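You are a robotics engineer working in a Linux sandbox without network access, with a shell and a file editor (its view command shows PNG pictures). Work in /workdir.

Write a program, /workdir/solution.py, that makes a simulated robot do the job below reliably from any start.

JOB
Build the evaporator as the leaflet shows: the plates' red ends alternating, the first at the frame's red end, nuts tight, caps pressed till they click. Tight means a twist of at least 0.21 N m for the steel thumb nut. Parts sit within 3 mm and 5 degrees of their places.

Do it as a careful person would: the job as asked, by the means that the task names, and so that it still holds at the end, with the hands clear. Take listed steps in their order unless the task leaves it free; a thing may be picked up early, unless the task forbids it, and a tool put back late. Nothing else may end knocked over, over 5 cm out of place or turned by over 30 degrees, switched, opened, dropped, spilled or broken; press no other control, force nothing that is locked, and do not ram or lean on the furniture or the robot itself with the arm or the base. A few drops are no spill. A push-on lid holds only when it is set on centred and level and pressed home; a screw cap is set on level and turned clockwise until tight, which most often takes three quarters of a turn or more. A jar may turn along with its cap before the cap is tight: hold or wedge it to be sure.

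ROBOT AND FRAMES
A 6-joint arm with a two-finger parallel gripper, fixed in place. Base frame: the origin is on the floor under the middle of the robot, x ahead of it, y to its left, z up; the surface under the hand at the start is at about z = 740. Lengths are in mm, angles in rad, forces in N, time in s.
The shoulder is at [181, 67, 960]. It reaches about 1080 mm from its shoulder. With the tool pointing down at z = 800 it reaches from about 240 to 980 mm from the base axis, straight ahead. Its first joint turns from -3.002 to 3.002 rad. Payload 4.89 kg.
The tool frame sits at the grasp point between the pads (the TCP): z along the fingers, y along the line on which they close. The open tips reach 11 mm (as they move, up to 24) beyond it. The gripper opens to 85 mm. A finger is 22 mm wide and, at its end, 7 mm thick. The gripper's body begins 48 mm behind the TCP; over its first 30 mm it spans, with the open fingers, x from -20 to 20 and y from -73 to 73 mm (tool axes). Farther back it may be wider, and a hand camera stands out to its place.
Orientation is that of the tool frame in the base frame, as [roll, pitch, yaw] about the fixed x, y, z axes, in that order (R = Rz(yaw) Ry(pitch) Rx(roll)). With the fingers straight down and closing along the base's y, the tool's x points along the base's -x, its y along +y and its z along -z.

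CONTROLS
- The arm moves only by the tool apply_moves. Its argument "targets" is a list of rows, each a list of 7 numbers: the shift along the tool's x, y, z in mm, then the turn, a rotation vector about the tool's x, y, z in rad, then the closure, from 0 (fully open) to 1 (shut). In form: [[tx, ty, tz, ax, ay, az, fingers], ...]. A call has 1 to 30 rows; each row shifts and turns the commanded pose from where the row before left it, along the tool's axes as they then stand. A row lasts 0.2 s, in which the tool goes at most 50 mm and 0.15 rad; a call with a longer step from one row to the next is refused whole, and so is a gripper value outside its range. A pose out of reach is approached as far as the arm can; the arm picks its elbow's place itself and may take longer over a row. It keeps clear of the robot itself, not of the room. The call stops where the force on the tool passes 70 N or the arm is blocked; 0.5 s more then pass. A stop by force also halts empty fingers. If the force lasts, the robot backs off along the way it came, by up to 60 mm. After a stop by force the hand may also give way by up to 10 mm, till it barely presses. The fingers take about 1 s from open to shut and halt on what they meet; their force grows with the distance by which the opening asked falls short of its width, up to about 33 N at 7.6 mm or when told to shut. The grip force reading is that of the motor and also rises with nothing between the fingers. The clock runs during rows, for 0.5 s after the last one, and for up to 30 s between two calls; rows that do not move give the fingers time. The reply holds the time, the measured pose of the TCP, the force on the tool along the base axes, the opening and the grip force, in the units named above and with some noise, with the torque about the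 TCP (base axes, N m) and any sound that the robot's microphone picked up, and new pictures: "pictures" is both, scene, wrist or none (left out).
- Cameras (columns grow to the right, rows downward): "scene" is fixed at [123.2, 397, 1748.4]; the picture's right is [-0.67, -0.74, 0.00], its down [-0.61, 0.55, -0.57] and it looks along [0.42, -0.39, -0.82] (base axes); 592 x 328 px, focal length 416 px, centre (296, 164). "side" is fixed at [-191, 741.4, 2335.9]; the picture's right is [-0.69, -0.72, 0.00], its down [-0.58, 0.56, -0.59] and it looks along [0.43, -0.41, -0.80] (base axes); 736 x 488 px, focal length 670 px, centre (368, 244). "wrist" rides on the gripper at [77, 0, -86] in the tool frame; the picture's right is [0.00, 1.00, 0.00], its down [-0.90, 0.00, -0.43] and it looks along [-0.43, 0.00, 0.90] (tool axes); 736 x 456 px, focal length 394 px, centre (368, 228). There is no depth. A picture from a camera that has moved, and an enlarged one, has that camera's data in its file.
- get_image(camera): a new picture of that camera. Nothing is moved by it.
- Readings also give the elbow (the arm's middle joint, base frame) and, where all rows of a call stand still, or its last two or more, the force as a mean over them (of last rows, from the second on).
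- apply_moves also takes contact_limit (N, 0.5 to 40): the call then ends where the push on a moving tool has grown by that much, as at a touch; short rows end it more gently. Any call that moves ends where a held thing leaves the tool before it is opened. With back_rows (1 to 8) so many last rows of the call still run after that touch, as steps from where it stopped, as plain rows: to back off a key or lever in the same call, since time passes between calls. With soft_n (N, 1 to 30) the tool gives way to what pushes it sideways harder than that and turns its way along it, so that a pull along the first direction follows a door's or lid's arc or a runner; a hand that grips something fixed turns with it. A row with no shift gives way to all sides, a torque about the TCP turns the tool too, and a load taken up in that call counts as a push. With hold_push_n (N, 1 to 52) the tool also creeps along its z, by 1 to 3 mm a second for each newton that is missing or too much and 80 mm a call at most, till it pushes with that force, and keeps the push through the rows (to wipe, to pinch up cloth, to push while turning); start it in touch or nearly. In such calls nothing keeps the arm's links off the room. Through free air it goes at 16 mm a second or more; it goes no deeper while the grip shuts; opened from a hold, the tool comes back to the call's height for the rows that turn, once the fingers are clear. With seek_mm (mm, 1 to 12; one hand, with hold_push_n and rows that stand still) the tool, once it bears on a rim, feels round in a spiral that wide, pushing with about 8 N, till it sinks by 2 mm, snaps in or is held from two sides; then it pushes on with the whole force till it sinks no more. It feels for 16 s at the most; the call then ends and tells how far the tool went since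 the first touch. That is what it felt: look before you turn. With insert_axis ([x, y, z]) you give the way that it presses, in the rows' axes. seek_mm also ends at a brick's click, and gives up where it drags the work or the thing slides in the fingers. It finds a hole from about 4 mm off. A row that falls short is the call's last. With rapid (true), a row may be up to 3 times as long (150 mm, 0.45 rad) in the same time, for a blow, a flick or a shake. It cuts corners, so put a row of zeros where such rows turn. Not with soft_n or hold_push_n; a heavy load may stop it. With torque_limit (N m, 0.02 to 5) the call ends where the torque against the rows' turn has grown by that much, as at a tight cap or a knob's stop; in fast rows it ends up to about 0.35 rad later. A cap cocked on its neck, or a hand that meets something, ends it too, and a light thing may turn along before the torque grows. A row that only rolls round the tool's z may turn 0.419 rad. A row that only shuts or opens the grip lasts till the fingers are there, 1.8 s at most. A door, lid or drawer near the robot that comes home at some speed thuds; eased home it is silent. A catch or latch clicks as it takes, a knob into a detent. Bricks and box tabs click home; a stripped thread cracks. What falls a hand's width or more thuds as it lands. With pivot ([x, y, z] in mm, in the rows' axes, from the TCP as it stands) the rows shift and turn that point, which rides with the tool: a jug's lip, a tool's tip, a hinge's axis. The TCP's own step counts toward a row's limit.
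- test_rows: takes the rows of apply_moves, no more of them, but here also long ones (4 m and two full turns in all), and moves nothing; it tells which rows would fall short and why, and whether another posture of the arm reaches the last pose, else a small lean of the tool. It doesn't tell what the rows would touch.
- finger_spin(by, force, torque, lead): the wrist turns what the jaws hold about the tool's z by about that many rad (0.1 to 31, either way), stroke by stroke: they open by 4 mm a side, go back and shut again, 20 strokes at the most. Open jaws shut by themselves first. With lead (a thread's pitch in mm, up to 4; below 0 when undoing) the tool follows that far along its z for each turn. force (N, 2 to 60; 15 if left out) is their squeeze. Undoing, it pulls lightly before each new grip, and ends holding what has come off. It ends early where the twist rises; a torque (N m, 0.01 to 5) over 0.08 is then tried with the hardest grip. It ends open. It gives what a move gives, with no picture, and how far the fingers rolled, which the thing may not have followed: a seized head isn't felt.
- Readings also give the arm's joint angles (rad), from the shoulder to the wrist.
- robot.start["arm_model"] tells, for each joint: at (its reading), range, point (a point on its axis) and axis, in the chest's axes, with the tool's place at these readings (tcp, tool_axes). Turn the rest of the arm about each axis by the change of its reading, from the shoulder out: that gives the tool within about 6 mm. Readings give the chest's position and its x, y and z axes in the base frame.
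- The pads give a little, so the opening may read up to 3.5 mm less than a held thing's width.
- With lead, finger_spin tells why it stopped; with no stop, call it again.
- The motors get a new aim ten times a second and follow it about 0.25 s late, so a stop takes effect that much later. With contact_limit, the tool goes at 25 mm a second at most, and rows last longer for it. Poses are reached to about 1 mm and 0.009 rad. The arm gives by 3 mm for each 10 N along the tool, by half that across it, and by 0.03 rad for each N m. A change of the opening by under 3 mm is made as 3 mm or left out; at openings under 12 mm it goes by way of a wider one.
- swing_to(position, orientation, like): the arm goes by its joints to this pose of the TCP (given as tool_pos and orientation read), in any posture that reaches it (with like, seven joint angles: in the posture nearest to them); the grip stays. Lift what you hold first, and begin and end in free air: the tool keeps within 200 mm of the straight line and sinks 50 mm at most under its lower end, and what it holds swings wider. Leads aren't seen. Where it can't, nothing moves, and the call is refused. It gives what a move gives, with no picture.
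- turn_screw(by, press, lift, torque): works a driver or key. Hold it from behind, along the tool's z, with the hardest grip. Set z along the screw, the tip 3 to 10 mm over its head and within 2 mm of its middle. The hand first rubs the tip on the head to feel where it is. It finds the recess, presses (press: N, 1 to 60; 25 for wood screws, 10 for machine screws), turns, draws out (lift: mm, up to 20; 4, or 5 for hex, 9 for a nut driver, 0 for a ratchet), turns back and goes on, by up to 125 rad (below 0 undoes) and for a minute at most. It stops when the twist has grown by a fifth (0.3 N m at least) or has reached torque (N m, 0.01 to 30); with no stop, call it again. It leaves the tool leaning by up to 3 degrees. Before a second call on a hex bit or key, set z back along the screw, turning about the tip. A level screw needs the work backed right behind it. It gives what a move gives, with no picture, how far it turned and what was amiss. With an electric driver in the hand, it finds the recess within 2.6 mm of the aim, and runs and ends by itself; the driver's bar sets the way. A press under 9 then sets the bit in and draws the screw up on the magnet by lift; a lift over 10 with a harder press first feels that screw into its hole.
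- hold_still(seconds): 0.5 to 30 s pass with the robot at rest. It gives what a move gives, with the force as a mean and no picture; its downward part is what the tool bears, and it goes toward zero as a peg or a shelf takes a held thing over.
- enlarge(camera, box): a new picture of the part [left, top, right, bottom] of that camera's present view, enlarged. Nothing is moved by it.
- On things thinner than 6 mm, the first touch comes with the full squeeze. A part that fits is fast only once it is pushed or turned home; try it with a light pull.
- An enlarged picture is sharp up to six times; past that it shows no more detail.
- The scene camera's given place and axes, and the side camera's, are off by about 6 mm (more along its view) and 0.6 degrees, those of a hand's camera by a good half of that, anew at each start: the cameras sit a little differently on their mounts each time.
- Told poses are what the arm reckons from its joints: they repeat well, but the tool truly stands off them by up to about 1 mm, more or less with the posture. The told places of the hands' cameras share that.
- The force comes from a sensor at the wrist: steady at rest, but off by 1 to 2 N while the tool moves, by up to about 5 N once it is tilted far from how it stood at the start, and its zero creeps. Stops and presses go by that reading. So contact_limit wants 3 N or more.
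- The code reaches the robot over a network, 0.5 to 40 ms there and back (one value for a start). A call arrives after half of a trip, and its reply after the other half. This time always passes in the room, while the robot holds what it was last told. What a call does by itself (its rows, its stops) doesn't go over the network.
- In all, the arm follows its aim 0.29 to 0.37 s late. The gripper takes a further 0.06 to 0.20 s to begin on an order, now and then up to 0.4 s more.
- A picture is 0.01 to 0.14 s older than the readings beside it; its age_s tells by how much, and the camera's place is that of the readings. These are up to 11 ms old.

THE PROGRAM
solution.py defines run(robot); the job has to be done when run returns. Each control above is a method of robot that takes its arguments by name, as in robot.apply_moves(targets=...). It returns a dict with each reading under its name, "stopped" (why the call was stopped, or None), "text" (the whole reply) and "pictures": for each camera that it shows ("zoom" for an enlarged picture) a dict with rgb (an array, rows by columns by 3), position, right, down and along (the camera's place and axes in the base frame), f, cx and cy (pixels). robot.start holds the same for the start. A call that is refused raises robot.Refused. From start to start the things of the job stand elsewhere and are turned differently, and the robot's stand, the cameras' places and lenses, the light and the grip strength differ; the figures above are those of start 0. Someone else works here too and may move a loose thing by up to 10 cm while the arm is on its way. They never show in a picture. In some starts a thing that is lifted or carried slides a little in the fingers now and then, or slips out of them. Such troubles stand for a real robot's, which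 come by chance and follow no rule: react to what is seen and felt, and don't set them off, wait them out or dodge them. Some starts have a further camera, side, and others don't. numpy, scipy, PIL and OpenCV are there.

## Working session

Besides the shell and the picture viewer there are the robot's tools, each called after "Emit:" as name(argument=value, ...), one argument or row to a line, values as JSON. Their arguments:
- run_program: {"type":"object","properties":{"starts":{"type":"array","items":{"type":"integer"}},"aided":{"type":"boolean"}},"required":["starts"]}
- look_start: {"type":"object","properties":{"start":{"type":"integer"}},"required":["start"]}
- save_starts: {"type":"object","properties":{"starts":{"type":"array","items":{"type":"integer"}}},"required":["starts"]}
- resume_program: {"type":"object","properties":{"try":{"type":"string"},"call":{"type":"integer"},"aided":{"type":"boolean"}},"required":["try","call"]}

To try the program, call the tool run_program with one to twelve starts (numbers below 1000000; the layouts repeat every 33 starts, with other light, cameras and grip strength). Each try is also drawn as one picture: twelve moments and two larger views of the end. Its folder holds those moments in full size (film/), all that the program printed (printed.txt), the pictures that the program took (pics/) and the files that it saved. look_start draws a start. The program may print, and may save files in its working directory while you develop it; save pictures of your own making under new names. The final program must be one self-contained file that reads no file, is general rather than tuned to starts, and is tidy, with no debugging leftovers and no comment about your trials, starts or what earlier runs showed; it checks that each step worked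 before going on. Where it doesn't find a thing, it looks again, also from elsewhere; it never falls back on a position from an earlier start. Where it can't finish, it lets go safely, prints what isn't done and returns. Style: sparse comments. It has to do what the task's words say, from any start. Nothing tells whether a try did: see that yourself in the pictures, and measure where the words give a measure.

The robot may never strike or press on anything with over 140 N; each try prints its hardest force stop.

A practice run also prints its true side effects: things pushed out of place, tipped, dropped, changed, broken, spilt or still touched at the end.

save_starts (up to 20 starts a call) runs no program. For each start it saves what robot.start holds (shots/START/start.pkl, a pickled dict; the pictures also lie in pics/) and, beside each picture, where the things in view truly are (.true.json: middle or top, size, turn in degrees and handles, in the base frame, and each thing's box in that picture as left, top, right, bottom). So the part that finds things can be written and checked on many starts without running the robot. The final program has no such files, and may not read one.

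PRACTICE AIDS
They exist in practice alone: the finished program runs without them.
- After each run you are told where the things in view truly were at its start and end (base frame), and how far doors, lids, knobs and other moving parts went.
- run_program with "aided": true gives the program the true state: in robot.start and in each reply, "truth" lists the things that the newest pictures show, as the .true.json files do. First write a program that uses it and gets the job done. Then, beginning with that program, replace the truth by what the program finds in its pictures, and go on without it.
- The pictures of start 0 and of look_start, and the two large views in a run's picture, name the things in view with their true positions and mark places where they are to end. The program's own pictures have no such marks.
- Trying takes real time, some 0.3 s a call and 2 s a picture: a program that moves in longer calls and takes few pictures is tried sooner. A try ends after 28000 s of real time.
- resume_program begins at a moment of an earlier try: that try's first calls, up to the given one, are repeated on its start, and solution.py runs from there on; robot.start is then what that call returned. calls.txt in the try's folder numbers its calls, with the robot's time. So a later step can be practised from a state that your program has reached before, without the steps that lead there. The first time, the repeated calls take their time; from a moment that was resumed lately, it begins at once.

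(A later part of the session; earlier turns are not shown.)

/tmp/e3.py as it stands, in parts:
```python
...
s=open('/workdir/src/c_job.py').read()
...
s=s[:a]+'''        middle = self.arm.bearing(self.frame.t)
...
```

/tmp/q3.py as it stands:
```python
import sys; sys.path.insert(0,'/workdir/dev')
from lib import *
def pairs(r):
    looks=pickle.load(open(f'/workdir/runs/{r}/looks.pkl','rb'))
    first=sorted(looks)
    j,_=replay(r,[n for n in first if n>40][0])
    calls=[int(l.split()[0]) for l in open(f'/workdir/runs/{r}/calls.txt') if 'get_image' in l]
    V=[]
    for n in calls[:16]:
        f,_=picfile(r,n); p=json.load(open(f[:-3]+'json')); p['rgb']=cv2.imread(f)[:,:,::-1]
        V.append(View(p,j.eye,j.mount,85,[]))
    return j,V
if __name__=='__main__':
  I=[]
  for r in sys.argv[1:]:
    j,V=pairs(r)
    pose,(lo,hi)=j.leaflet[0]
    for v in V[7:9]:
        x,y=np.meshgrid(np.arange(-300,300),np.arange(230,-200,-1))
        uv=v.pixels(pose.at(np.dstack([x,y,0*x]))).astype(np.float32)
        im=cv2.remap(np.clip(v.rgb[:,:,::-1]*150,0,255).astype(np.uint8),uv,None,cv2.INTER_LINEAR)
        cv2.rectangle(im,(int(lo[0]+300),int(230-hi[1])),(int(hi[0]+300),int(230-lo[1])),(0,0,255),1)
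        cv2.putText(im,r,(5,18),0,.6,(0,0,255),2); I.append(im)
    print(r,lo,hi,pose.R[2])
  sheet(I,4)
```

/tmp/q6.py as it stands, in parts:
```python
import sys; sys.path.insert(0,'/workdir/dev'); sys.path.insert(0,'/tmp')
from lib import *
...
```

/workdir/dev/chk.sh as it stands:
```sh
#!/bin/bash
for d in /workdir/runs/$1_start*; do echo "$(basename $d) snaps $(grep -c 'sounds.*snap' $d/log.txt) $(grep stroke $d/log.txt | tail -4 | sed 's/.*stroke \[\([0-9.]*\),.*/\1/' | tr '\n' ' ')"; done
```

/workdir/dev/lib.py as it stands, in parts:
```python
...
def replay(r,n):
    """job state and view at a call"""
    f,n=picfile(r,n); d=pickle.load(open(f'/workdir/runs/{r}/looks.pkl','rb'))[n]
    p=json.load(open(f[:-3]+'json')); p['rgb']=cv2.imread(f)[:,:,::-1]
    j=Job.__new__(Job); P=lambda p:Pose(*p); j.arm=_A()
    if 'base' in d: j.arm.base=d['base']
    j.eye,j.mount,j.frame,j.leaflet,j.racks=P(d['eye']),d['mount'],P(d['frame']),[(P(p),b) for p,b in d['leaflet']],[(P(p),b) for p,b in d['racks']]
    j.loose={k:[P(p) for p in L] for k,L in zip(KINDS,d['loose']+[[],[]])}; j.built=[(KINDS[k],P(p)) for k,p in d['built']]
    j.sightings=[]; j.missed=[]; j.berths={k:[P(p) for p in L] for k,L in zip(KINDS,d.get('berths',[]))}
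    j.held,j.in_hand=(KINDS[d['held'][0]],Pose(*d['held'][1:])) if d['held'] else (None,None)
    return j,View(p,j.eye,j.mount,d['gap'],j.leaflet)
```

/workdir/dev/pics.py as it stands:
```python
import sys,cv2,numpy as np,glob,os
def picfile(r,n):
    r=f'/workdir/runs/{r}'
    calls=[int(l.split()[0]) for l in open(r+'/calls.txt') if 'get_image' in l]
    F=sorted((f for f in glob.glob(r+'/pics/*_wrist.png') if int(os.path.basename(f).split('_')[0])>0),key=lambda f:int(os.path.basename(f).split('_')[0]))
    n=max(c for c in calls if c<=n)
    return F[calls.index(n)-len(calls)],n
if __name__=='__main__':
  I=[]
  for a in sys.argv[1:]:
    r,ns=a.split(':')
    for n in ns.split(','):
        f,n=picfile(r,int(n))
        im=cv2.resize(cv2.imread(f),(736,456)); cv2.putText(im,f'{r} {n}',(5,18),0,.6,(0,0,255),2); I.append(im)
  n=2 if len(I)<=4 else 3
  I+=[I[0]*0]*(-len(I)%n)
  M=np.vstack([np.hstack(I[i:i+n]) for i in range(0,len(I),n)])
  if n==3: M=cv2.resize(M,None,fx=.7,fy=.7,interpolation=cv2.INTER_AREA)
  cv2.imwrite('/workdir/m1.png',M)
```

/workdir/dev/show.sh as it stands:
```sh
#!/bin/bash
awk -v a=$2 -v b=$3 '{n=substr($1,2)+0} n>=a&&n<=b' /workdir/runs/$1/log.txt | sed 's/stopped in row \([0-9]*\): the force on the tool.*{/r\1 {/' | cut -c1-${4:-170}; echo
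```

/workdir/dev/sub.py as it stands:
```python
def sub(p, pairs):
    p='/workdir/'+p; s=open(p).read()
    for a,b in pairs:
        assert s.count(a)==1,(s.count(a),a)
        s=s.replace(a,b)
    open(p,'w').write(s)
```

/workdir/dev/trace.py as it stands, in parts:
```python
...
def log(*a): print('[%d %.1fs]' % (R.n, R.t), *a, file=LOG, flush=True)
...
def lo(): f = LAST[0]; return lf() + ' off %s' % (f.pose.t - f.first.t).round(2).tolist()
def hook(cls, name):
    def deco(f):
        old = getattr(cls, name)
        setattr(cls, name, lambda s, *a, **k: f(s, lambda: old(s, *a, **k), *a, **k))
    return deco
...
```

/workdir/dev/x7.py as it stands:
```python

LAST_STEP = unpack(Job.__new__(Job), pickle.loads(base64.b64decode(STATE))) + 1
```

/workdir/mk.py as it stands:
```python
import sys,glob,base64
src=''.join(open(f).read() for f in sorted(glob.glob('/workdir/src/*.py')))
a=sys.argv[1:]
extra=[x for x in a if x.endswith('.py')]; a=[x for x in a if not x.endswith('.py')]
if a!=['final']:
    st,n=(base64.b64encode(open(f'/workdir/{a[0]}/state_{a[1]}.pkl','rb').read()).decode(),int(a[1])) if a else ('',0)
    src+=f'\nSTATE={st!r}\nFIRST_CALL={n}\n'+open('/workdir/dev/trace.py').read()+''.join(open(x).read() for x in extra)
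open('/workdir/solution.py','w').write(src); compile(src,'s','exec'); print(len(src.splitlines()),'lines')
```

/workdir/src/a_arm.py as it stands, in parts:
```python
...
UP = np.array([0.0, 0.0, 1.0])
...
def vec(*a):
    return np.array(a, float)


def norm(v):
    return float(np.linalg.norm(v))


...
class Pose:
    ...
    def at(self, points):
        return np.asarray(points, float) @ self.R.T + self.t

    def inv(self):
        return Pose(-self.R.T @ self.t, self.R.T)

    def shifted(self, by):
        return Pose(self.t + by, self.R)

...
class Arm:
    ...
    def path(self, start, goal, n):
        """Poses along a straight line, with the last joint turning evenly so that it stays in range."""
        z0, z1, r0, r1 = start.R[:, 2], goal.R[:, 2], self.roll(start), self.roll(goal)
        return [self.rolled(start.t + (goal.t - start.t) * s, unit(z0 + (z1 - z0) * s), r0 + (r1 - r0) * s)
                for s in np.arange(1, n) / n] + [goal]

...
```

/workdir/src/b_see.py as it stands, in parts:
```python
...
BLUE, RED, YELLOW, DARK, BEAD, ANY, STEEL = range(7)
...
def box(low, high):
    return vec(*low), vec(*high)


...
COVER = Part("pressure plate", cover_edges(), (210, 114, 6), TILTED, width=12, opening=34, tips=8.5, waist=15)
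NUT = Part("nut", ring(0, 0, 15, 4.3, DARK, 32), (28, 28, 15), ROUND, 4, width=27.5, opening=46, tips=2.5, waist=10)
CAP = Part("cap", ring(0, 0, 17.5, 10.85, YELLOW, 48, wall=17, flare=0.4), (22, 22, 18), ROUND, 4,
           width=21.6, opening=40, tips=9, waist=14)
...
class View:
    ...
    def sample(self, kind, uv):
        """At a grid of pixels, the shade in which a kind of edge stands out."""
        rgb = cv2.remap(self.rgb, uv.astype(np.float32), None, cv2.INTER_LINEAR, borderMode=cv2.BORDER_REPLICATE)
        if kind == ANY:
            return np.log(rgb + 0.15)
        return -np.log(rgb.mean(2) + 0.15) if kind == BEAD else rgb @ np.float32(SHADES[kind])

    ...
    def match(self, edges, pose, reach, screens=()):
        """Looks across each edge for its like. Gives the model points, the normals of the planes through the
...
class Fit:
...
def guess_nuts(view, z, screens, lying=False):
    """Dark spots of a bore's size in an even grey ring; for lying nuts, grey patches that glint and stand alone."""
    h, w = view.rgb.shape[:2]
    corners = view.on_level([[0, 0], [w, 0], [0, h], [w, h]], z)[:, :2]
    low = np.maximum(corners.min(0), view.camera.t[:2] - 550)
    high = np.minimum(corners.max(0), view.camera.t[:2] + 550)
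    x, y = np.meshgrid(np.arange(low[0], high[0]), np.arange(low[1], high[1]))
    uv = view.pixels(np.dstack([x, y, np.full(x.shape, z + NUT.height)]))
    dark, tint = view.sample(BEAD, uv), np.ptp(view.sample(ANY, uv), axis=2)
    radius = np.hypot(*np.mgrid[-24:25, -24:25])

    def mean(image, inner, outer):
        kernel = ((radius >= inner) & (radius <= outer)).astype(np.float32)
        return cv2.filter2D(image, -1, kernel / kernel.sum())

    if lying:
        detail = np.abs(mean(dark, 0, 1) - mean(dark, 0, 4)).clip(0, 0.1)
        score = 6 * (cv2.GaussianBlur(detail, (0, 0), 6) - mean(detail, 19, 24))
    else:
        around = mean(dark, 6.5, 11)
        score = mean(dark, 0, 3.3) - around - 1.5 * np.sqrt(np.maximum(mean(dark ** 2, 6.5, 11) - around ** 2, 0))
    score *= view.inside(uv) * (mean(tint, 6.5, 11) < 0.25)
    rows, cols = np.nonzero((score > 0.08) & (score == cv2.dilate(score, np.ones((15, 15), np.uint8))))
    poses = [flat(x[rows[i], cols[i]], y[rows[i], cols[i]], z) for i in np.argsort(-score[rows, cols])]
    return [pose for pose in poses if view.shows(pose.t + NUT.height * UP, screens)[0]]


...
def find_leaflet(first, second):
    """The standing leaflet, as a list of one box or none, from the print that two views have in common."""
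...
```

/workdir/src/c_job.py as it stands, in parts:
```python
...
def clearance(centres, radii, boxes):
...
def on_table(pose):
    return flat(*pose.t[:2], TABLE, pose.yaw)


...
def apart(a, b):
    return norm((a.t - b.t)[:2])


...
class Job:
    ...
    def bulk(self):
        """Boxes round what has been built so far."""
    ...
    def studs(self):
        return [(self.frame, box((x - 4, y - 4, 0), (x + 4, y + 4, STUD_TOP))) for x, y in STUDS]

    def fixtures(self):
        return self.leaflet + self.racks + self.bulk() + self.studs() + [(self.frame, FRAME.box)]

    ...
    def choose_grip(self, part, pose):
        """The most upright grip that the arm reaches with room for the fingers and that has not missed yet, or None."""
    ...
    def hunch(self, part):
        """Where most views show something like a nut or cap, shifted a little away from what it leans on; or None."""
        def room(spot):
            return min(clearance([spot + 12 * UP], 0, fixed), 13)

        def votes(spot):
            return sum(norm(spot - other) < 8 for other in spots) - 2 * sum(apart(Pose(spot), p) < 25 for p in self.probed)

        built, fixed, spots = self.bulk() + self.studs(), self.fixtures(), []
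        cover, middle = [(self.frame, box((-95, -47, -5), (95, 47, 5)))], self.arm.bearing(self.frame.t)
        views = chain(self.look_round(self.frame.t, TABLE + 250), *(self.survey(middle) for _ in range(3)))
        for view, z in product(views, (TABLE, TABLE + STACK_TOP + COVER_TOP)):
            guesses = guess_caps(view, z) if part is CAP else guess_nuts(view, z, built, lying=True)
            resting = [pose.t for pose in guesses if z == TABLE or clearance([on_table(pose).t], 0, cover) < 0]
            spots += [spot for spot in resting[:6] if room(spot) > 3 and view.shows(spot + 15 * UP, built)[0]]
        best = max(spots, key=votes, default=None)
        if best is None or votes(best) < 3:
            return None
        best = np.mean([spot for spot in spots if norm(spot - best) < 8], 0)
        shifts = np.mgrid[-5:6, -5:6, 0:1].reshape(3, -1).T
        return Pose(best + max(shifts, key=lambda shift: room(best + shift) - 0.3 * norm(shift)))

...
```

View /workdir/m1.png

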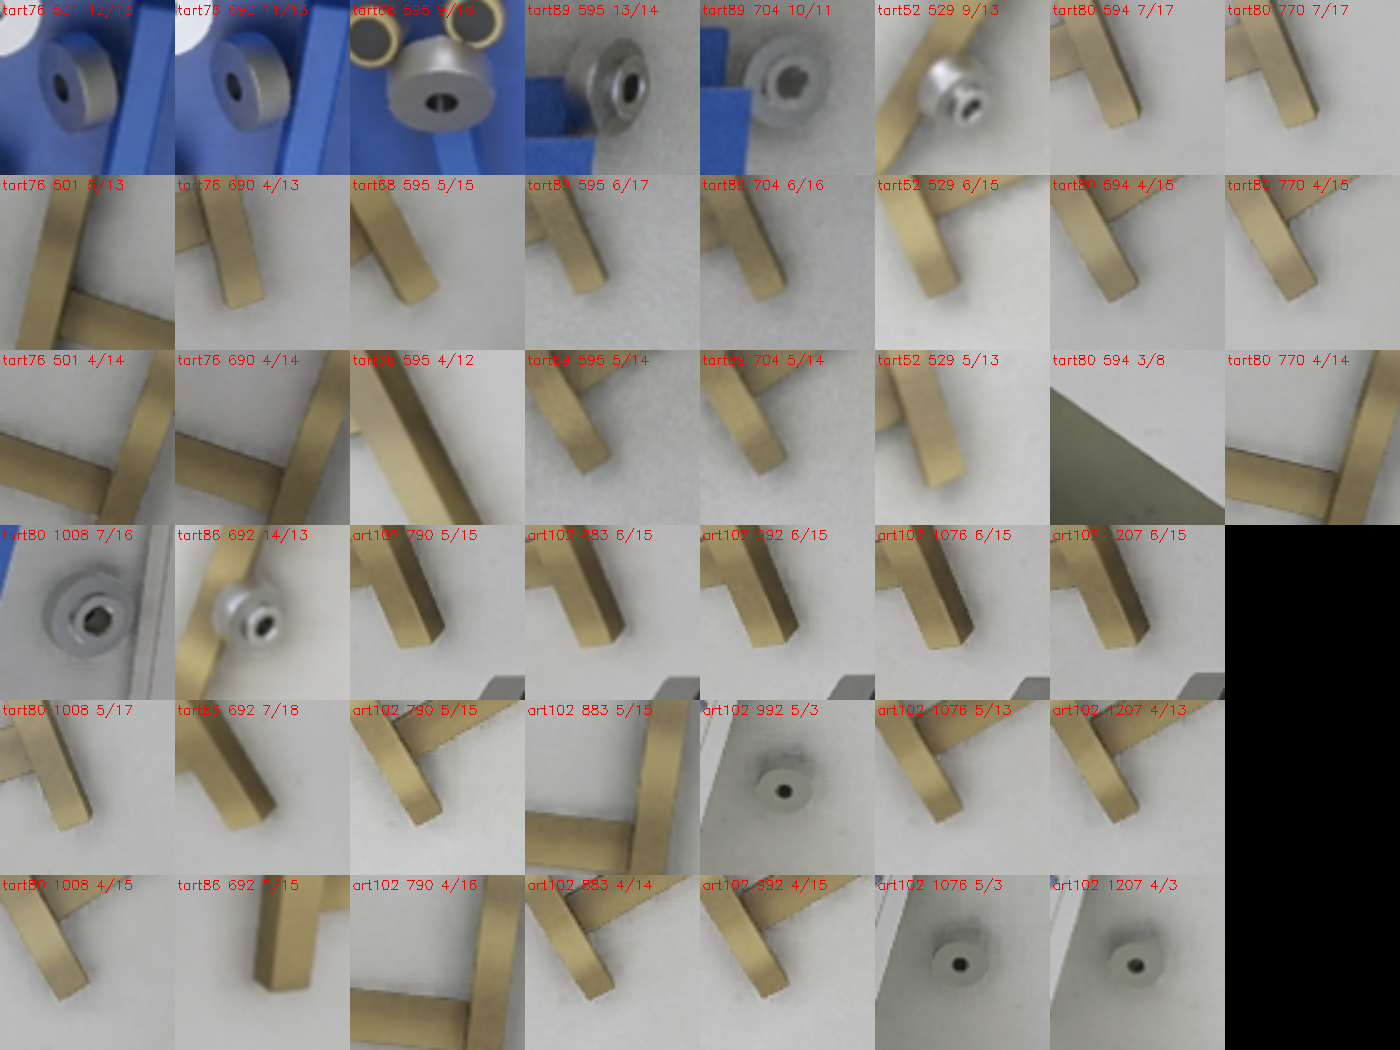

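```bash
cd /workdir; python - <<'E'
import sys; sys.path.insert(0,'/workdir/dev')
from sub import sub
sub('src/b_see.py',[("""    dark, tint = view.sample(BEAD, uv), np.ptp(view.sample(ANY, uv), axis=2)
""","""    dark, colour = view.sample(BEAD, uv), view.sample(ANY, uv)
"""),("""        detail = np.abs(mean(dark, 0, 1) - mean(dark, 0, 4)).clip(0, 0.1)
""","""        wooden = mean(np.float32(colour[..., 0] - colour[..., 2] > 0.3), 0, 4) > 0.05
        detail = np.abs(mean(dark, 0, 1) - mean(dark, 0, 4)).clip(0, 0.1) * ~wooden
"""),("(mean(tint, 6.5, 11) < 0.25)","(mean(np.ptp(colour, axis=2), 6.5, 11) < 0.25)")])
E
time python /tmp/q6.py
```

```text
('041_start76', 501, 1) [ 595. -421.  802.] 12/13 | [987.  47. 740.] 4/8 | [ 119. -875.  740.] 4/8
('041_start76', 690, 1) [ 595. -421.  802.] 11/13 | [ 763. -443.  740.] 4/16 | [994.  45. 740.] 4/7
('042_start68', 595, 1) [ 417. -553.  802.] 11/15 | [ 323. -544.  740.] 5/16 | [ 973. -137.  740.] 4/8
('043_start89', 595, 1) [ 598. -427.  740.] 13/15 | [  13. -909.  740.] 6/9 | [ -46. -851.  740.] 5/9
('043_start89', 704, 1) [ 588. -442.  740.] 11/11 | [ -17. -878.  740.] 5/10 | [   3. -902.  740.] 5/9
('044_start52', 529, 1) [ 722. -118.  740.] 13/13 | [ 164. -918.  740.] 5/8 | [ 454. -447.  740.] 5/15
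('046_start80', 594, 0) [ -36. -942.  740.] 4/8 | [ 928. -106.  740.] 4/10 | [ -11. -963.  740.] 3/7
('046_start80', 770, 0) [ 929. -105.  740.] 5/9 | [856. -16. 740.] 4/6 | [ -36. -942.  740.] 3/8
('046_start80', 1008, 1) [ 554. -575.  740.] 7/16 | [ 931. -105.  740.] 5/9 | [ -66. -896.  740.] 4/9
('046_start86', 692, 1) [ 692. -289.  740.] 14/13 | [ 534. -492.  740.] 5/15 | [817.  19. 740.] 4/7
('049_start102', 790, 0) [ 691. -631.  740.] 3/14 | [ 600. -582.  802.] 3/14 | [ 491. -676.  802.] 3/12
('049_start102', 883, 0) [ 675. -640.  740.] 5/15 | [ 513. -520.  740.] 5/16 | [903. -68. 740.] 4/8
('049_start102', 992, 0) [ 915. -529.  740.] 5/3 | [ 516. -521.  740.] 5/16 | [ 699. -621.  740.] 4/14
('049_start102', 1076, 0) [ 915. -530.  740.] 5/3 | [ 514. -520.  740.] 5/16 | [ 475. -557.  740.] 4/15
('049_start102', 1207, 0) [ 915. -530.  740.] 4/3 | [ 513. -521.  740.] 4/16 | [ 829. -517.  740.] 3/9
real	3m30.149s
user	4m58.931s
sys	0m7.841s
```

View /workdir/m1.png

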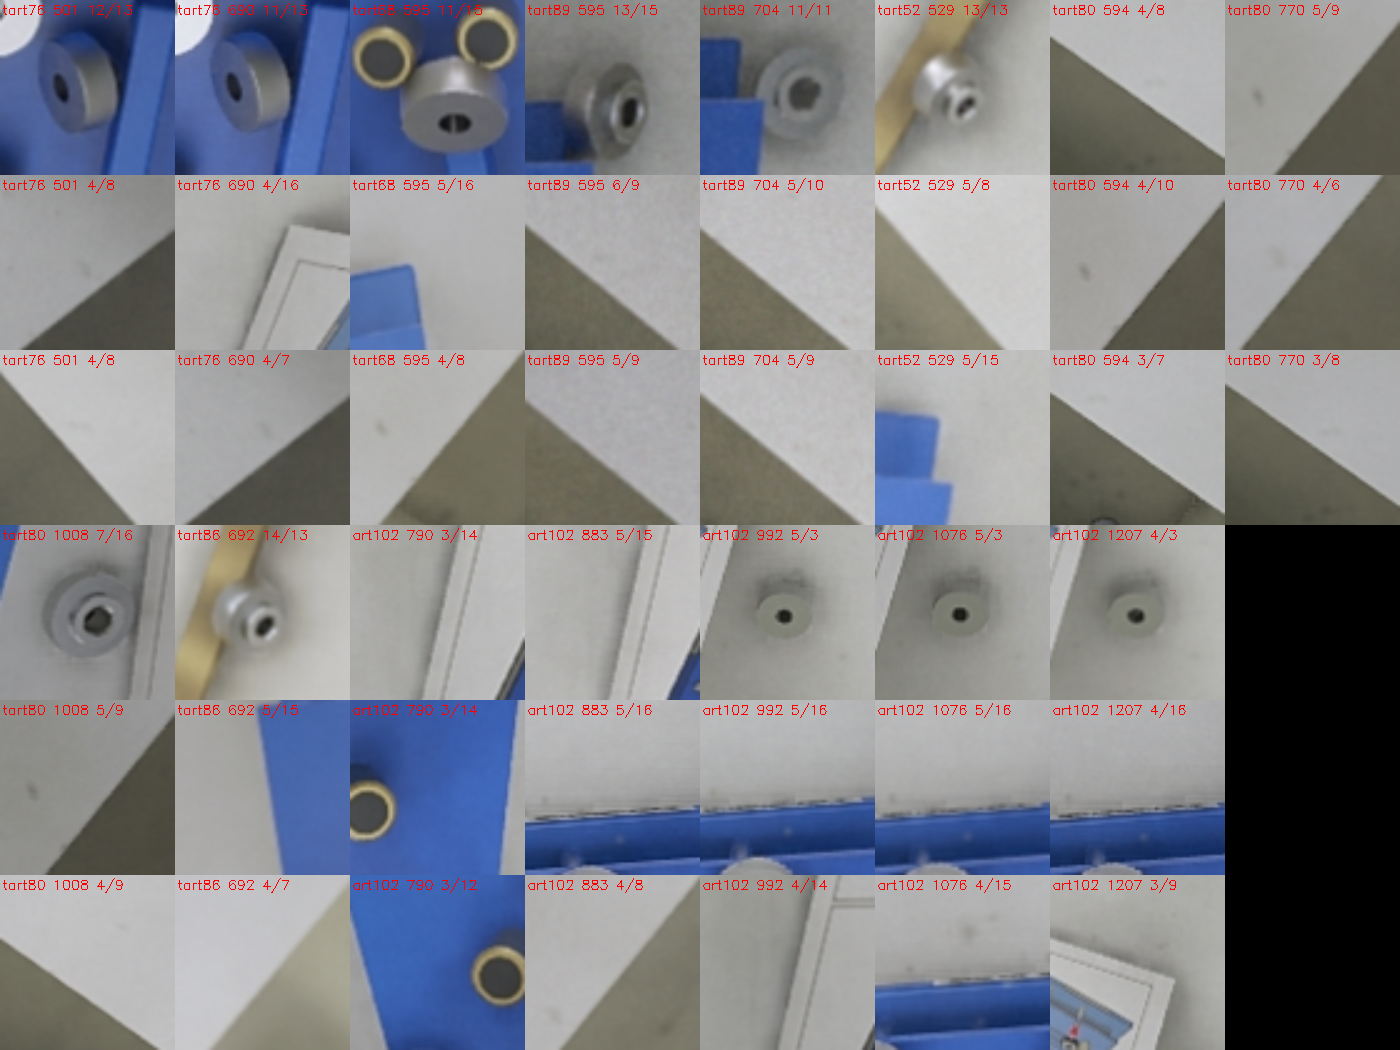

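```bash
cd /workdir; python - <<'E'
import sys; sys.path.insert(0,'/workdir/dev')
from sub import sub
sub('src/c_job.py',[("""        def votes(spot):
            return sum(norm(spot - other) < 8 for other in spots) - 2 * sum(apart(Pose(spot), p) < 25 for p in self.probed)
""","""        def votes(spot):
            return sum(norm(spot - other) < 8 for other in spots)

        def worth(spot):
            return votes(spot) - 2 * sum(apart(Pose(spot), tool) < 25 for tool in self.probed)
"""),("""        best = max(spots, key=votes, default=None)
        if best is None or votes(best) < 3:
            return None
""","""        best = max((spot for spot in spots if votes(spot) >= (7 if part is NUT else 3)), key=worth, default=None)
        if best is None:
            return None
""")])
E
cat > /tmp/q7.py <<'E'
import sys,re; sys.path.insert(0,'/workdir/dev'); sys.path.insert(0,'/tmp')
from lib import *
from multiprocessing import Pool
old={}
for f in sorted(glob.glob('/tmp/src_v10/*.py')): exec(open(f).read(),old)
C=[]
for d in sorted(glob.glob('/workdir/runs/0[34]*_start*')):
    if not os.path.exists(d+'/looks.pkl'): continue
    L=open(d+'/log.txt').read().split('\n')
    for i,l in enumerate(L):
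        m=re.match(r'\[(\d+) .*take lying nut \[\s*(\S+)\s+(\S+)\s+([\d.]+)',l)
        if m:
            nx=next((x for x in L[i+1:] if 'take ->' in x),'')
            if 'True' in nx: C.append((os.path.basename(d),int(m[1]),vec(*map(float,m.groups()[1:]))))
def one(c):
    r,n,p=c; out=[]
    for k in n,n+2:
        try: j,v=replay(r,k)
        except Exception: return ''
        for g in old['guess_nuts'],guess_nuts:
            G=[q for q in g(v,p[2],j.bulk()+j.studs(),True) if p[2]<750 or clearance([on_table(q).t],0,[(j.frame,COVER.box)])<1.5]
            out.append(next((i for i,q in enumerate(G) if norm(q.t-p)<13),None))
    return f'{r} {n} {p} old/new {out}'
print(len(C))
with Pool(2) as p:
    for o in p.map(one,C): print(o)
E
time python /tmp/q7.py
```

```text
11
032_start71 454 [ 850.  -407.8  740. ] old/new [0, 0, 0, 0]
035_start66 294 [576.2 187.4 740. ] old/new [1, 1, 0, 0]
035_start77 730 [ 616.9 -429.   740. ] old/new [9, 3, 0, 0]
037_start77 483 [ 639.9 -318.8  740. ] old/new [None, None, 0, 0]
037_start77 774 [ 630.4 -405.2  740. ] old/new [None, None, 0, 0]
037_start77 803 [ 318.2 -684.2  740. ] old/new [0, 0, 0, 0]
037_start77 854 [ 379.  -409.5  740. ] old/new [0, 0, 0, 0]
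038_start89 700 [ 594.4 -437.8  740. ] old/new [None, None, 0, 0]
044_start52 557 [ 691.8 -175.2  740. ] old/new [0, 0, 0, 0]
045_start77 418 [ 611.9 -422.7  740. ] old/new [3, 0, 0, 0]
046_start85 329 [ 908.6 -353.4  740. ] old/new [1, 1, 0, 0]
real	0m7.581s
user	0m10.079s
sys	0m0.510s
```

```bash
cd /workdir; cat > /tmp/q8.py <<'E'
import sys,re; sys.path.insert(0,'/workdir/dev'); sys.path.insert(0,'/tmp')
from lib import *
from q3 import pairs
from multiprocessing import Pool
R={}
for n in ('030','031','032','038','049'):
    for d in sorted(glob.glob(f'/workdir/runs/{n}_start*')): R[int(d.split('start')[1])%33]=os.path.basename(d)
def one(r):
    j,V=pairs(r); j.leaflet=find_leaflet(*V[7:9]); j.probed=[]
    parts=[(k,p) for k in (NUT,CAP) for p in j.loose[k]]
    j.loose={k:[] for k in j.loose}
    rng=np.random.default_rng(1); out=[]
    for k,p in parts:
        for _ in range(6):
            a=rng.uniform(0,6.28); q=p.shifted(rng.uniform(40,100)*vec(np.cos(a),np.sin(a),0))
            if clearance([q.t+8*UP],0,j.fixtures())<24: continue
            g=j.choose_grip(k,q)
            room=min(j.room((q@g).shifted(u*UP),k.opening,j.fixtures()) for u in (0,40)) if g else -99
            lp,(lo,hi)=j.leaflet[0]; w=lp.inv().at(q.t)
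            out.append((r,k.name,room,norm((q.t-j.arm.base)[:2]),min(w[0]-lo[0],hi[0]-w[0]),w[2]))
    return out
if __name__=='__main__':
  print(len(R))
  with Pool(2) as p: O=sum(p.map(one,list(R.values())),[])
  print(len(O),sum(o[2]<0 for o in O),sum(o[2]<-90 for o in O))
  for o in O:
    if o[2]<0: print(o[0],o[1],np.round(o[2:]))
E
time python /tmp/q8.py
```

```text
33
1443 13 11
038_start88 nut [ -99. 1062.  -47. -117.]
038_start88 cap [ -99. 1094. -437.  -58.]
038_start88 cap [ -99. 1115. -368. -111.]
038_start88 cap [ -99. 1089. -356.  -92.]
038_start90 nut [ -99. 1076. -328.   13.]
038_start90 nut [ -99. 1090. -213.  -50.]
038_start94 nut [  -0. 1074.  -76.  -20.]
038_start94 cap [ -99. 1091. -331. -125.]
049_start102 nut [  -8. 1004.  -24.  -55.]
032_start78 nut [ -99. 1077. -299.  -80.]
038_start91 cap [ -99. 1095. -258. -121.]
038_start91 cap [ -99. 1105. -179. -161.]
038_start91 cap [ -99. 1080. -170. -140.]
real	2m3.900s
user	2m56.401s
sys	0m2.260s
```

```bash
cd /workdir; cat > /tmp/q9.py <<'E'
import sys; sys.path.insert(0,'/workdir/dev'); sys.path.insert(0,'/tmp')
from lib import *
from q3 import pairs
j,V=pairs(sys.argv[1]); (p,(lo,hi)),=find_leaflet(*V[7:9])
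open('/tmp/xl.py','w').write(f'''
@hook(Job, 'fetch')
def _(s, f, part):
    s.leaflet = [(Pose({p.t.tolist()}, np.array({p.R.tolist()})), box({lo.tolist()}, {hi.tolist()}))]
    f()
''')
E
python /tmp/q9.py 049_start102; python mk.py runs/049_start102 710 dev/x7.py /tmp/xl.py; sed -n 1,60p dev/trace.py
```

```text
1681 lines
CAP_CALLS = FIRST_CALL + 500 if FIRST_CALL else 2500


import pickle, base64, traceback
np.set_printoptions(precision=1, suppress=True, linewidth=220, legacy='1.25')
KINDS = [PLATE, COVER, NUT, CAP, LYING_NUT, LYING_CAP]
class TooLong(Exception): pass
Arm.force = property(lambda s: np.array(s.read.get('mean force', s.read['force']), float))
class Counted:
    def __init__(s, robot): s.r, s.n, s.start, s.Refused, s.t = robot, FIRST_CALL, robot.start, robot.Refused, 0
    def __getattr__(s, k):
        f = getattr(s.r, k)
        def g(**kw):
            s.n += 1
            if s.n > CAP_CALLS: raise TooLong
            r = f(**kw); s.t = r.get('time_s', s.t)
            extra = {a: b for a, b in r.items() if 'sound' in a or 'hear' in a or a.startswith('out of') or 'seek' in a}
            if r.get('stopped') or extra:
                log('   !', {a: b for a, b in kw.items() if a not in ('targets', 'insert_axis')}, r.get('tool_pos'), 'F', r.get('force'), 'gap', r.get('finger_gap'), (r.get('stopped') or '')[:60], extra)
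            return r
        return g
LOG = open('log.txt', 'w'); LOOKS = {}; BRIEF = []
def log(*a): print('[%d %.1fs]' % (R.n, R.t), *a, file=LOG, flush=True)
def ps(p): return '%s r%s' % (p.t, np.degrees(turn_of(p.R)))
def fl(p): return '%s y%.1f tilt%.1f' % (p.t, np.degrees(p.yaw), np.degrees(np.arccos(min(1, p.R[2, 2]))))
LAST = []
_fit = Fit.__init__
def fit(s, e, p, *a, **k):
    _fit(s, e, p, *a, **k); s.first = p; LAST[:] = [s]
Fit.__init__ = fit
def lf(): f = LAST[0]; return 'share %.2f n %d firm %.0f z %.1f' % (f.share, f.count, f.firmness, f.pose.t[2])
def lo(): f = LAST[0]; return lf() + ' off %s' % (f.pose.t - f.first.t).round(2).tolist()
def hook(cls, name):
    def deco(f):
        old = getattr(cls, name)
        setattr(cls, name, lambda s, *a, **k: f(s, lambda: old(s, *a, **k), *a, **k))
    return deco
def pack(j):
    P = lambda p: (p.t, p.R)
    return dict(sightings=[(P(a), P(b)) for a, b in j.sightings], base=j.arm.base, eye=P(j.eye), mount=j.mount, frame=P(j.frame or j.eye), leaflet=[(P(p), b) for p, b in j.leaflet], racks=[(P(p), b) for p, b in j.racks],
                loose=[[P(p) for p in j.loose[k]] for k in KINDS], built=[(KINDS.index(k), P(p)) for k, p in j.built], step=getattr(j, 'step', 0), berths=[[P(p) for p in j.berths.get(k, [])] for k in KINDS[:2]])
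def unpack(j, d):
    P = lambda p: Pose(*p); j.eye = P(d['eye'])
    j.mount, j.frame, j.leaflet, j.racks = d['mount'], P(d['frame']), [(P(p), b) for p, b in d['leaflet']], [(P(p), b) for p, b in d['racks']]
    j.loose = {k: [P(p) for p in L] for k, L in zip(KINDS, d['loose'] + [[], []])}; j.built = [(KINDS[k], P(p)) for k, p in d['built']]
    j.sightings = [(P(a), P(b)) for a, b in d.get('sightings', [])]; j.surveys = 1; j.berths = {k: [P(p) for p in L] for k, L in zip(KINDS, d['berths'])} if 'berths' in d else {PLATE: [], COVER: [Pose(d['clearing'])]}
    return d.get('step') or len(j.built) + 1
@hook(Job, 'steps')
def _(s, f):
    def wrapped(i, name, g):
        def h():
            s.step = i; pickle.dump(pack(s), open('state_%d.pkl' % R.n, 'wb')); log('STEP', name); g()
        return name, h
    first = unpack(s, pickle.loads(base64.b64decode(STATE))) if STATE else 0
    return [wrapped(i, *x) for i, x in enumerate(f())][first:LAST_STEP]
LAST_STEP = None
@hook(Job, 'begin')
def _(s, f):
    f(); log('BEGIN mount', s.mount[:3], np.degrees(s.mount[3:]).round(2).tolist(), 'frame', fl(s.frame), 'leaflet', len(s.leaflet), [len(s.loose[k]) for k in KINDS])
    for k in KINDS[2:4]: log('  ', k.name, [(*p.t[:2].round().astype(int).tolist(), int(norm((p.t - s.arm.base)[:2]))) for p in s.loose[k]])
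```

Emit:
resume_program(
  try="runs/049_start102",
  call=710,
)

```text
start 102: the program ran to its end; ended at 1169 s after 80 calls; force stops 0; side effects: none; picture: runs/050_start102/film.png
truly, at the start (base frame, mm): evaporator frame middle [522.0, -605.0, 780.0], turned -138.0 degrees; channel plate middle [518.0, -260.0, 756.0], turned -124.0 degrees; channel plate middle [172.0, -618.0, 756.0], turned -135.0 degrees; channel plate middle [585.0, -309.0, 756.0], turned -125.0 degrees; channel plate middle [232.0, -676.0, 756.0], turned -136.0 degrees; channel plate middle [653.0, -357.0, 756.0], turned -124.0 degrees; channel plate middle [292.0, -733.0, 756.0], turned -135.0 degrees; channel plate middle [720.0, -406.0, 756.0], turned -125.0 degrees; channel plate middle [351.0, -791.0, 756.0], turned -136.0 degrees; blue pressure plate middle [396.0, -482.0, 756.0], turned -126.0 degrees; steel thumb nut middle [735.0, -207.0, 748.0], turned 125.0 degrees; steel thumb nut middle [922.0, -256.0, 748.0], turned 107.0 degrees; steel thumb nut middle [795.0, -245.0, 748.0], turned -72.0 degrees; steel thumb nut middle [877.0, -482.0, 748.0], turned -134.0 degrees; yellow port cap middle [145.0, -863.0, 749.0], turned -160.0 degrees; yellow port cap middle [206.0, -831.0, 749.0], turned -116.0 degrees
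truly, at the end (base frame, mm): evaporator frame middle [522.0, -605.0, 780.0], turned -139.0 degrees; channel plate middle [522.0, -604.0, 766.0], turned -139.0 degrees; channel plate middle [522.0, -604.0, 774.0], turned -139.0 degrees; channel plate middle [523.0, -605.0, 770.0], turned 42.0 degrees; channel plate middle [523.0, -605.0, 782.0], turned -139.0 degrees; channel plate middle [522.0, -605.0, 778.0], turned 42.0 degrees; channel plate middle [522.0, -606.0, 786.0], turned 41.0 degrees; channel plate middle [522.0, -605.0, 790.0], turned -139.0 degrees; channel plate middle [521.0, -605.0, 794.0], turned 41.0 degrees; blue pressure plate middle [523.0, -605.0, 812.0], turned -139.0 degrees; steel thumb nut middle [516.0, -548.0, 810.0], turned 63.0 degrees; steel thumb nut middle [467.0, -592.0, 810.0], turned -18.0 degrees; steel thumb nut middle [528.0, -661.0, 810.0], turned 180.0 degrees; steel thumb nut middle [577.0, -617.0, 810.0], turned -84.0 degrees; yellow port cap middle [145.0, -863.0, 749.0], turned -160.0 degrees; yellow port cap middle [206.0, -831.0, 749.0], turned -116.0 degrees
The evaporator is built.
790 miss nut@717 search nut@717+2 seek@741
```

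```bash
cd /workdir; dev/show.sh 049_start102 0 240 180 | grep -v "take\|would meet" | head -110
```

```text
[0 0.0s] STEP finding the parts
[31 38.0s] BEGIN mount [ 0.5  0.1 -8.3] [-0.24, -0.28, 0.3] frame [ 522.4 -604.3  740. ] y-138.4 tilt0.2 leaflet 1 [8, 1, 4, 4, 0, 0]
[31 38.0s]    nut [(877, -482, 948), (737, -205, 707), (797, -244, 776), (923, -255, 900)]
[31 38.0s]    cap [(230, -944, 958), (192, -886, 895), (146, -861, 865), (206, -829, 841)]
[31 38.0s] STEP plate 1
[47 61.2s]    held True share 0.96 n 130 firm 29 z 753.2 moved [1.06, -0.17, -0.17] [ 0.2 -0.2 -0.2] gap 55.9
[50 65.2s]    held True share 0.96 n 130 firm 29 z 857.3 moved [-0.08, 0.0, 0.11] [ 0.1  0.  -0. ] gap 55.9
[50 65.2s]    frame False share 0.50 n 1 firm 0 z 740.0 off [0.11, -0.13, -0.0] moved [0.0, 0.0] -0.0
[50 65.2s]    for [-0.28, 0.08]
[54 72.1s]    ! {'contact_limit': 5} [523.1, -604.5, 821.3] F [-1.9, -1.7, -2.1] gap 55.9 r5 {}
[57 74.4s]    held True share 0.97 n 131 firm 30 z 856.9 moved [0.04, 0.0, 0.02] [ 0.1  0.1 -0. ] gap 55.9
[57 74.4s]    frame True share 0.87 n 76 firm 8 z 740.6 off [0.55, 0.38, 0.65] moved [0.0, 0.0] -0.0
[57 74.4s]    for [-0.66, 0.08]
[63 82.9s]    ! {'contact_limit': 5} [523.5, -604.2, 820.5] F [0.4, 0.3, -1.6] gap 55.9 r5 {}
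[66 85.3s]    held True share 0.97 n 135 firm 29 z 856.8 moved [-0.09, 0.01, 0.09] [ 0.3  1.8 -0. ] gap 55.9
[66 85.3s]    frame True share 0.88 n 56 firm 8 z 740.4 off [0.69, 0.24, 0.35] moved [0.0, 0.0] -0.0
[66 85.3s]    for [-0.68, 0.27]
[71 92.5s]    ! {'contact_limit': 5} [523.3, -604.9, 823.0] F [-1.0, -0.3, -0.6] gap 55.9 r5 {}
[74 94.9s]    held True share 0.96 n 134 firm 29 z 856.4 moved [-0.01, 0.0, 0.04] [ 0.   0.2 -0. ] gap 55.9
[74 94.9s]    frame True share 0.87 n 47 firm 7 z 740.1 off [0.32, -0.05, 0.1] moved [0.0, 0.0] -0.0
[74 94.9s]    for [-0.2, 0.25]
[79 104.7s]    ! {'contact_limit': 4} [522.1, -603.9, 776.3] F [0.1, -0.2, 0.9] gap 55.9 r3 {}
[79 104.7s]  placed: over by [-1.3  0.1 -0.2] F [ 0.1 -0.2  0.9]
[82 107.9s]    frame True share 0.86 n 147 firm 38 z 740.4 off [0.44, 0.06, 0.44] moved [-0.37, 0.24] -0.0
[82 107.9s]  seated True share 0.92 n 171 firm 53 z 763.9 [-0.2 -0.5 -0.1] r[ 0.1 -0.   0. ]
[82 107.9s] STEP plate 2
[91 117.6s]    held True share 0.95 n 127 firm 28 z 753.2 moved [1.03, -0.29, -0.07] [ 0.2 -0.3  0.2] gap 55.9
[94 124.6s]    held True share 0.98 n 129 firm 31 z 857.9 moved [0.19, -0.01, 0.14] [-0.3  0.  -0. ] gap 55.9
[94 124.6s]    frame False share 1.00 n 10 firm 1 z 740.0 off [-1.01, 0.08, 0.0] moved [0.0, 0.0] -0.0
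[94 124.6s]    for [0.98, -0.13]
[99 132.3s]    ! {'contact_limit': 5} [521.7, -605.6, 824.5] F [1.0, 0.9, -1.6] gap 55.9 r4 {}
[102 134.7s]    held True share 0.98 n 136 firm 31 z 853.4 moved [0.01, -0.03, -3.56] [ 0.2  0.1 -0. ] gap 55.9
[102 134.7s]    frame True share 0.82 n 72 firm 8 z 740.6 off [-0.75, -0.5, 0.62] moved [0.0, 0.0] -0.0
[102 134.7s]    for [0.89, -0.13]
[107 142.0s]    ! {'contact_limit': 5} [521.1, -605.1, 824.8] F [0.3, -0.3, -0.7] gap 55.9 r5 {}
[110 144.3s]    held True share 0.97 n 135 firm 30 z 853.8 moved [-0.01, -0.0, -0.01] [-0.1  0.  -0. ] gap 55.9
[110 144.3s]    frame True share 0.85 n 74 firm 6 z 740.5 off [-1.12, -0.46, 0.55] moved [0.0, 0.0] -0.0
[110 144.3s]    for [1.14, -0.4]
[114 150.6s]    ! {'contact_limit': 5} [520.9, -604.9, 824.9] F [1.0, 0.8, -1.4] gap 55.9 r5 {}
[117 152.9s]    held True share 0.97 n 135 firm 30 z 853.4 moved [0.02, -0.0, -0.01] [-0.  0. -0.] gap 55.9
[117 152.9s]    frame True share 0.86 n 76 firm 8 z 740.5 off [-0.8, -0.25, 0.51] moved [0.0, 0.0] -0.0
[117 152.9s]    for [0.77, -0.34]
[123 161.2s]    ! {'contact_limit': 5} [521.4, -606.0, 825.2] F [0.0, 0.5, -1.3] gap 55.9 r5 {}
[126 163.5s]    held True share 0.96 n 135 firm 30 z 853.4 moved [0.03, -0.0, 0.0] [-0.   0.2 -0. ] gap 55.9
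[126 163.5s]    frame True share 0.85 n 75 firm 7 z 740.9 off [-0.88, -0.48, 0.91] moved [0.0, 0.0] -0.0
[126 163.5s]    for [0.98, -0.22]
[130 169.6s]    ! {'contact_limit': 5} [521.0, -604.6, 824.5] F [0.6, -0.9, -1.3] gap 55.9 r5 {}
[133 172.0s]    held True share 0.97 n 137 firm 31 z 853.0 moved [-0.01, -0.0, -0.0] [-0.   0.2 -0. ] gap 55.9
[133 172.0s]    frame True share 0.85 n 76 firm 7 z 740.6 off [-0.93, -0.44, 0.61] moved [0.0, 0.0] -0.0
[133 172.0s]    for [0.99, -0.29]
[141 182.3s]    ! {'contact_limit': 5} [521.5, -606.4, 824.6] F [0.6, 0.7, -0.8] gap 55.9 r5 {}
[148 195.9s]    ! {'contact_limit': 4} [518.3, -259.7, 770.9] F [0.2, -0.6, -0.5] gap 55.9 r10 {}
[154 205.2s] PUT ASIDE at [ 517.8 -259.4  874.1]
[166 221.0s]    held True share 0.96 n 142 firm 45 z 753.3 moved [-0.83, 0.16, 0.35] [0.1 0.2 0. ] gap 55.6
[169 225.1s]    held True share 0.97 n 143 firm 45 z 857.0 moved [-0.02, -0.01, 0.08] [-0.5  0.  -0. ] gap 55.6
[169 225.1s]    frame False share 0.00 n 0 firm 0 z 740.0 off [0.0, 0.0, 0.0] moved [0.0, 0.0] -0.0
[169 225.1s]    for [0.0, 0.0]
[174 233.2s]    ! {'contact_limit': 5} [522.9, -604.5, 820.5] F [-1.2, -0.4, -0.8] gap 55.6 r5 {}
[177 235.5s]    held True share 0.97 n 144 firm 46 z 857.6 moved [0.02, -0.0, -0.02] [-0.  -0.1  0. ] gap 55.6
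[177 235.5s]    frame True share 0.83 n 71 firm 7 z 740.9 off [0.68, 0.09, 0.91] moved [0.0, 0.0] -0.0
[177 235.5s]    for [-0.57, 0.38]
[186 247.1s]    ! {'contact_limit': 5} [523.9, -604.0, 823.1] F [-0.3, 0.4, -1.2] gap 55.6 r4 {}
[189 249.4s]    held True share 0.97 n 144 firm 46 z 856.8 moved [-0.01, -0.0, 0.01] [-0.2 -0.1  0. ] gap 55.6
[189 249.4s]    frame True share 0.91 n 49 firm 9 z 740.0 off [0.1, -0.03, 0.0] moved [0.0, 0.0] -0.0
[189 249.4s]    for [-0.05, 0.09]
[193 257.5s]    ! {'contact_limit': 5} [522.7, -604.1, 787.3] F [0.1, 0.9, 0.7] gap 55.6 r14 {}
[193 257.5s]  placed: over by [-0.7 -0.2  7.4] F [0.1 0.9 0.7]
[196 260.4s]    frame True share 0.87 n 148 firm 39 z 740.3 off [-0.09, 0.02, 0.28] moved [0.06, -0.08] 0.04
[196 260.4s]  seated True share 0.98 n 171 firm 59 z 767.4 [ 0.3 -0.2 -0.6] r[ 0.3  0.2 -0. ]
[196 260.4s] STEP plate 3
[205 271.2s]    held True share 0.97 n 128 firm 30 z 753.2 moved [0.92, -0.45, 0.17] [-0.1 -0.2  0.1] gap 55.6
[208 275.3s]    held True share 0.95 n 126 firm 28 z 856.6 moved [0.06, -0.0, 0.09] [-0.1  0.  -0. ] gap 55.6
[208 275.3s]    frame False share 1.00 n 13 firm 0 z 740.3 off [-0.12, 0.14, 0.35] moved [0.0, 0.0] -0.0
[208 275.3s]    for [0.0, 0.0]
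[213 284.3s]    ! {'contact_limit': 5} [523.1, -603.5, 802.7] F [-0.9, -0.2, -1.2] gap 55.6 r10 {}
[216 286.8s]    held True share 0.96 n 127 firm 29 z 857.3 moved [0.01, 0.0, -0.0] [ 0.  0. -0.] gap 55.6
[216 286.8s]    frame True share 0.88 n 76 firm 7 z 740.6 off [0.32, 0.01, 0.6] moved [0.0, 0.0] -0.0
[216 286.8s]    for [-0.24, 0.21]
[220 293.1s]    ! {'contact_limit': 5} [523.6, -604.1, 820.9] F [-0.7, 0.3, -0.8] gap 55.6 r5 {}
[223 295.5s]    held True share 0.96 n 127 firm 29 z 857.3 moved [0.0, 0.0, -0.0] [ 0.  0. -0.] gap 55.6
[223 295.5s]    frame True share 0.88 n 76 firm 8 z 740.6 off [0.34, -0.0, 0.61] moved [0.0, 0.0] -0.0
[223 295.5s]    for [-0.25, 0.22]
[230 305.0s]    ! {'contact_limit': 5} [524.2, -603.5, 821.0] F [-1.3, 0.0, -0.3] gap 55.6 r5 {}
[233 307.3s]    held True share 0.96 n 127 firm 29 z 857.5 moved [-0.01, -0.0, 0.02] [-0.2  0.2 -0. ] gap 55.6
[233 307.3s]    frame True share 0.88 n 76 firm 7 z 740.7 off [0.34, 0.06, 0.66] moved [0.0, 0.0] -0.0
[233 307.3s]    for [-0.29, 0.18]
[237 315.2s]    ! {'contact_limit': 5} [522.8, -603.7, 791.0] F [-0.5, -0.2, 0.9] gap 55.6 r13 {}
[237 315.2s]  placed: over by [-1.2 -0.2  7. ] F [-0.5 -0.2  0.9]
[240 318.3s]    frame True share 0.86 n 130 firm 29 z 740.5 off [0.12, -0.11, 0.49] moved [-0.02, 0.16] -0.04
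[240 318.3s]  seated True share 0.99 n 184 firm 60 z 771.6 [-0.4 -0.3 -0.4] r[ 0.1 -0.2  0. ]
[240 318.3s] STEP plate 4
```

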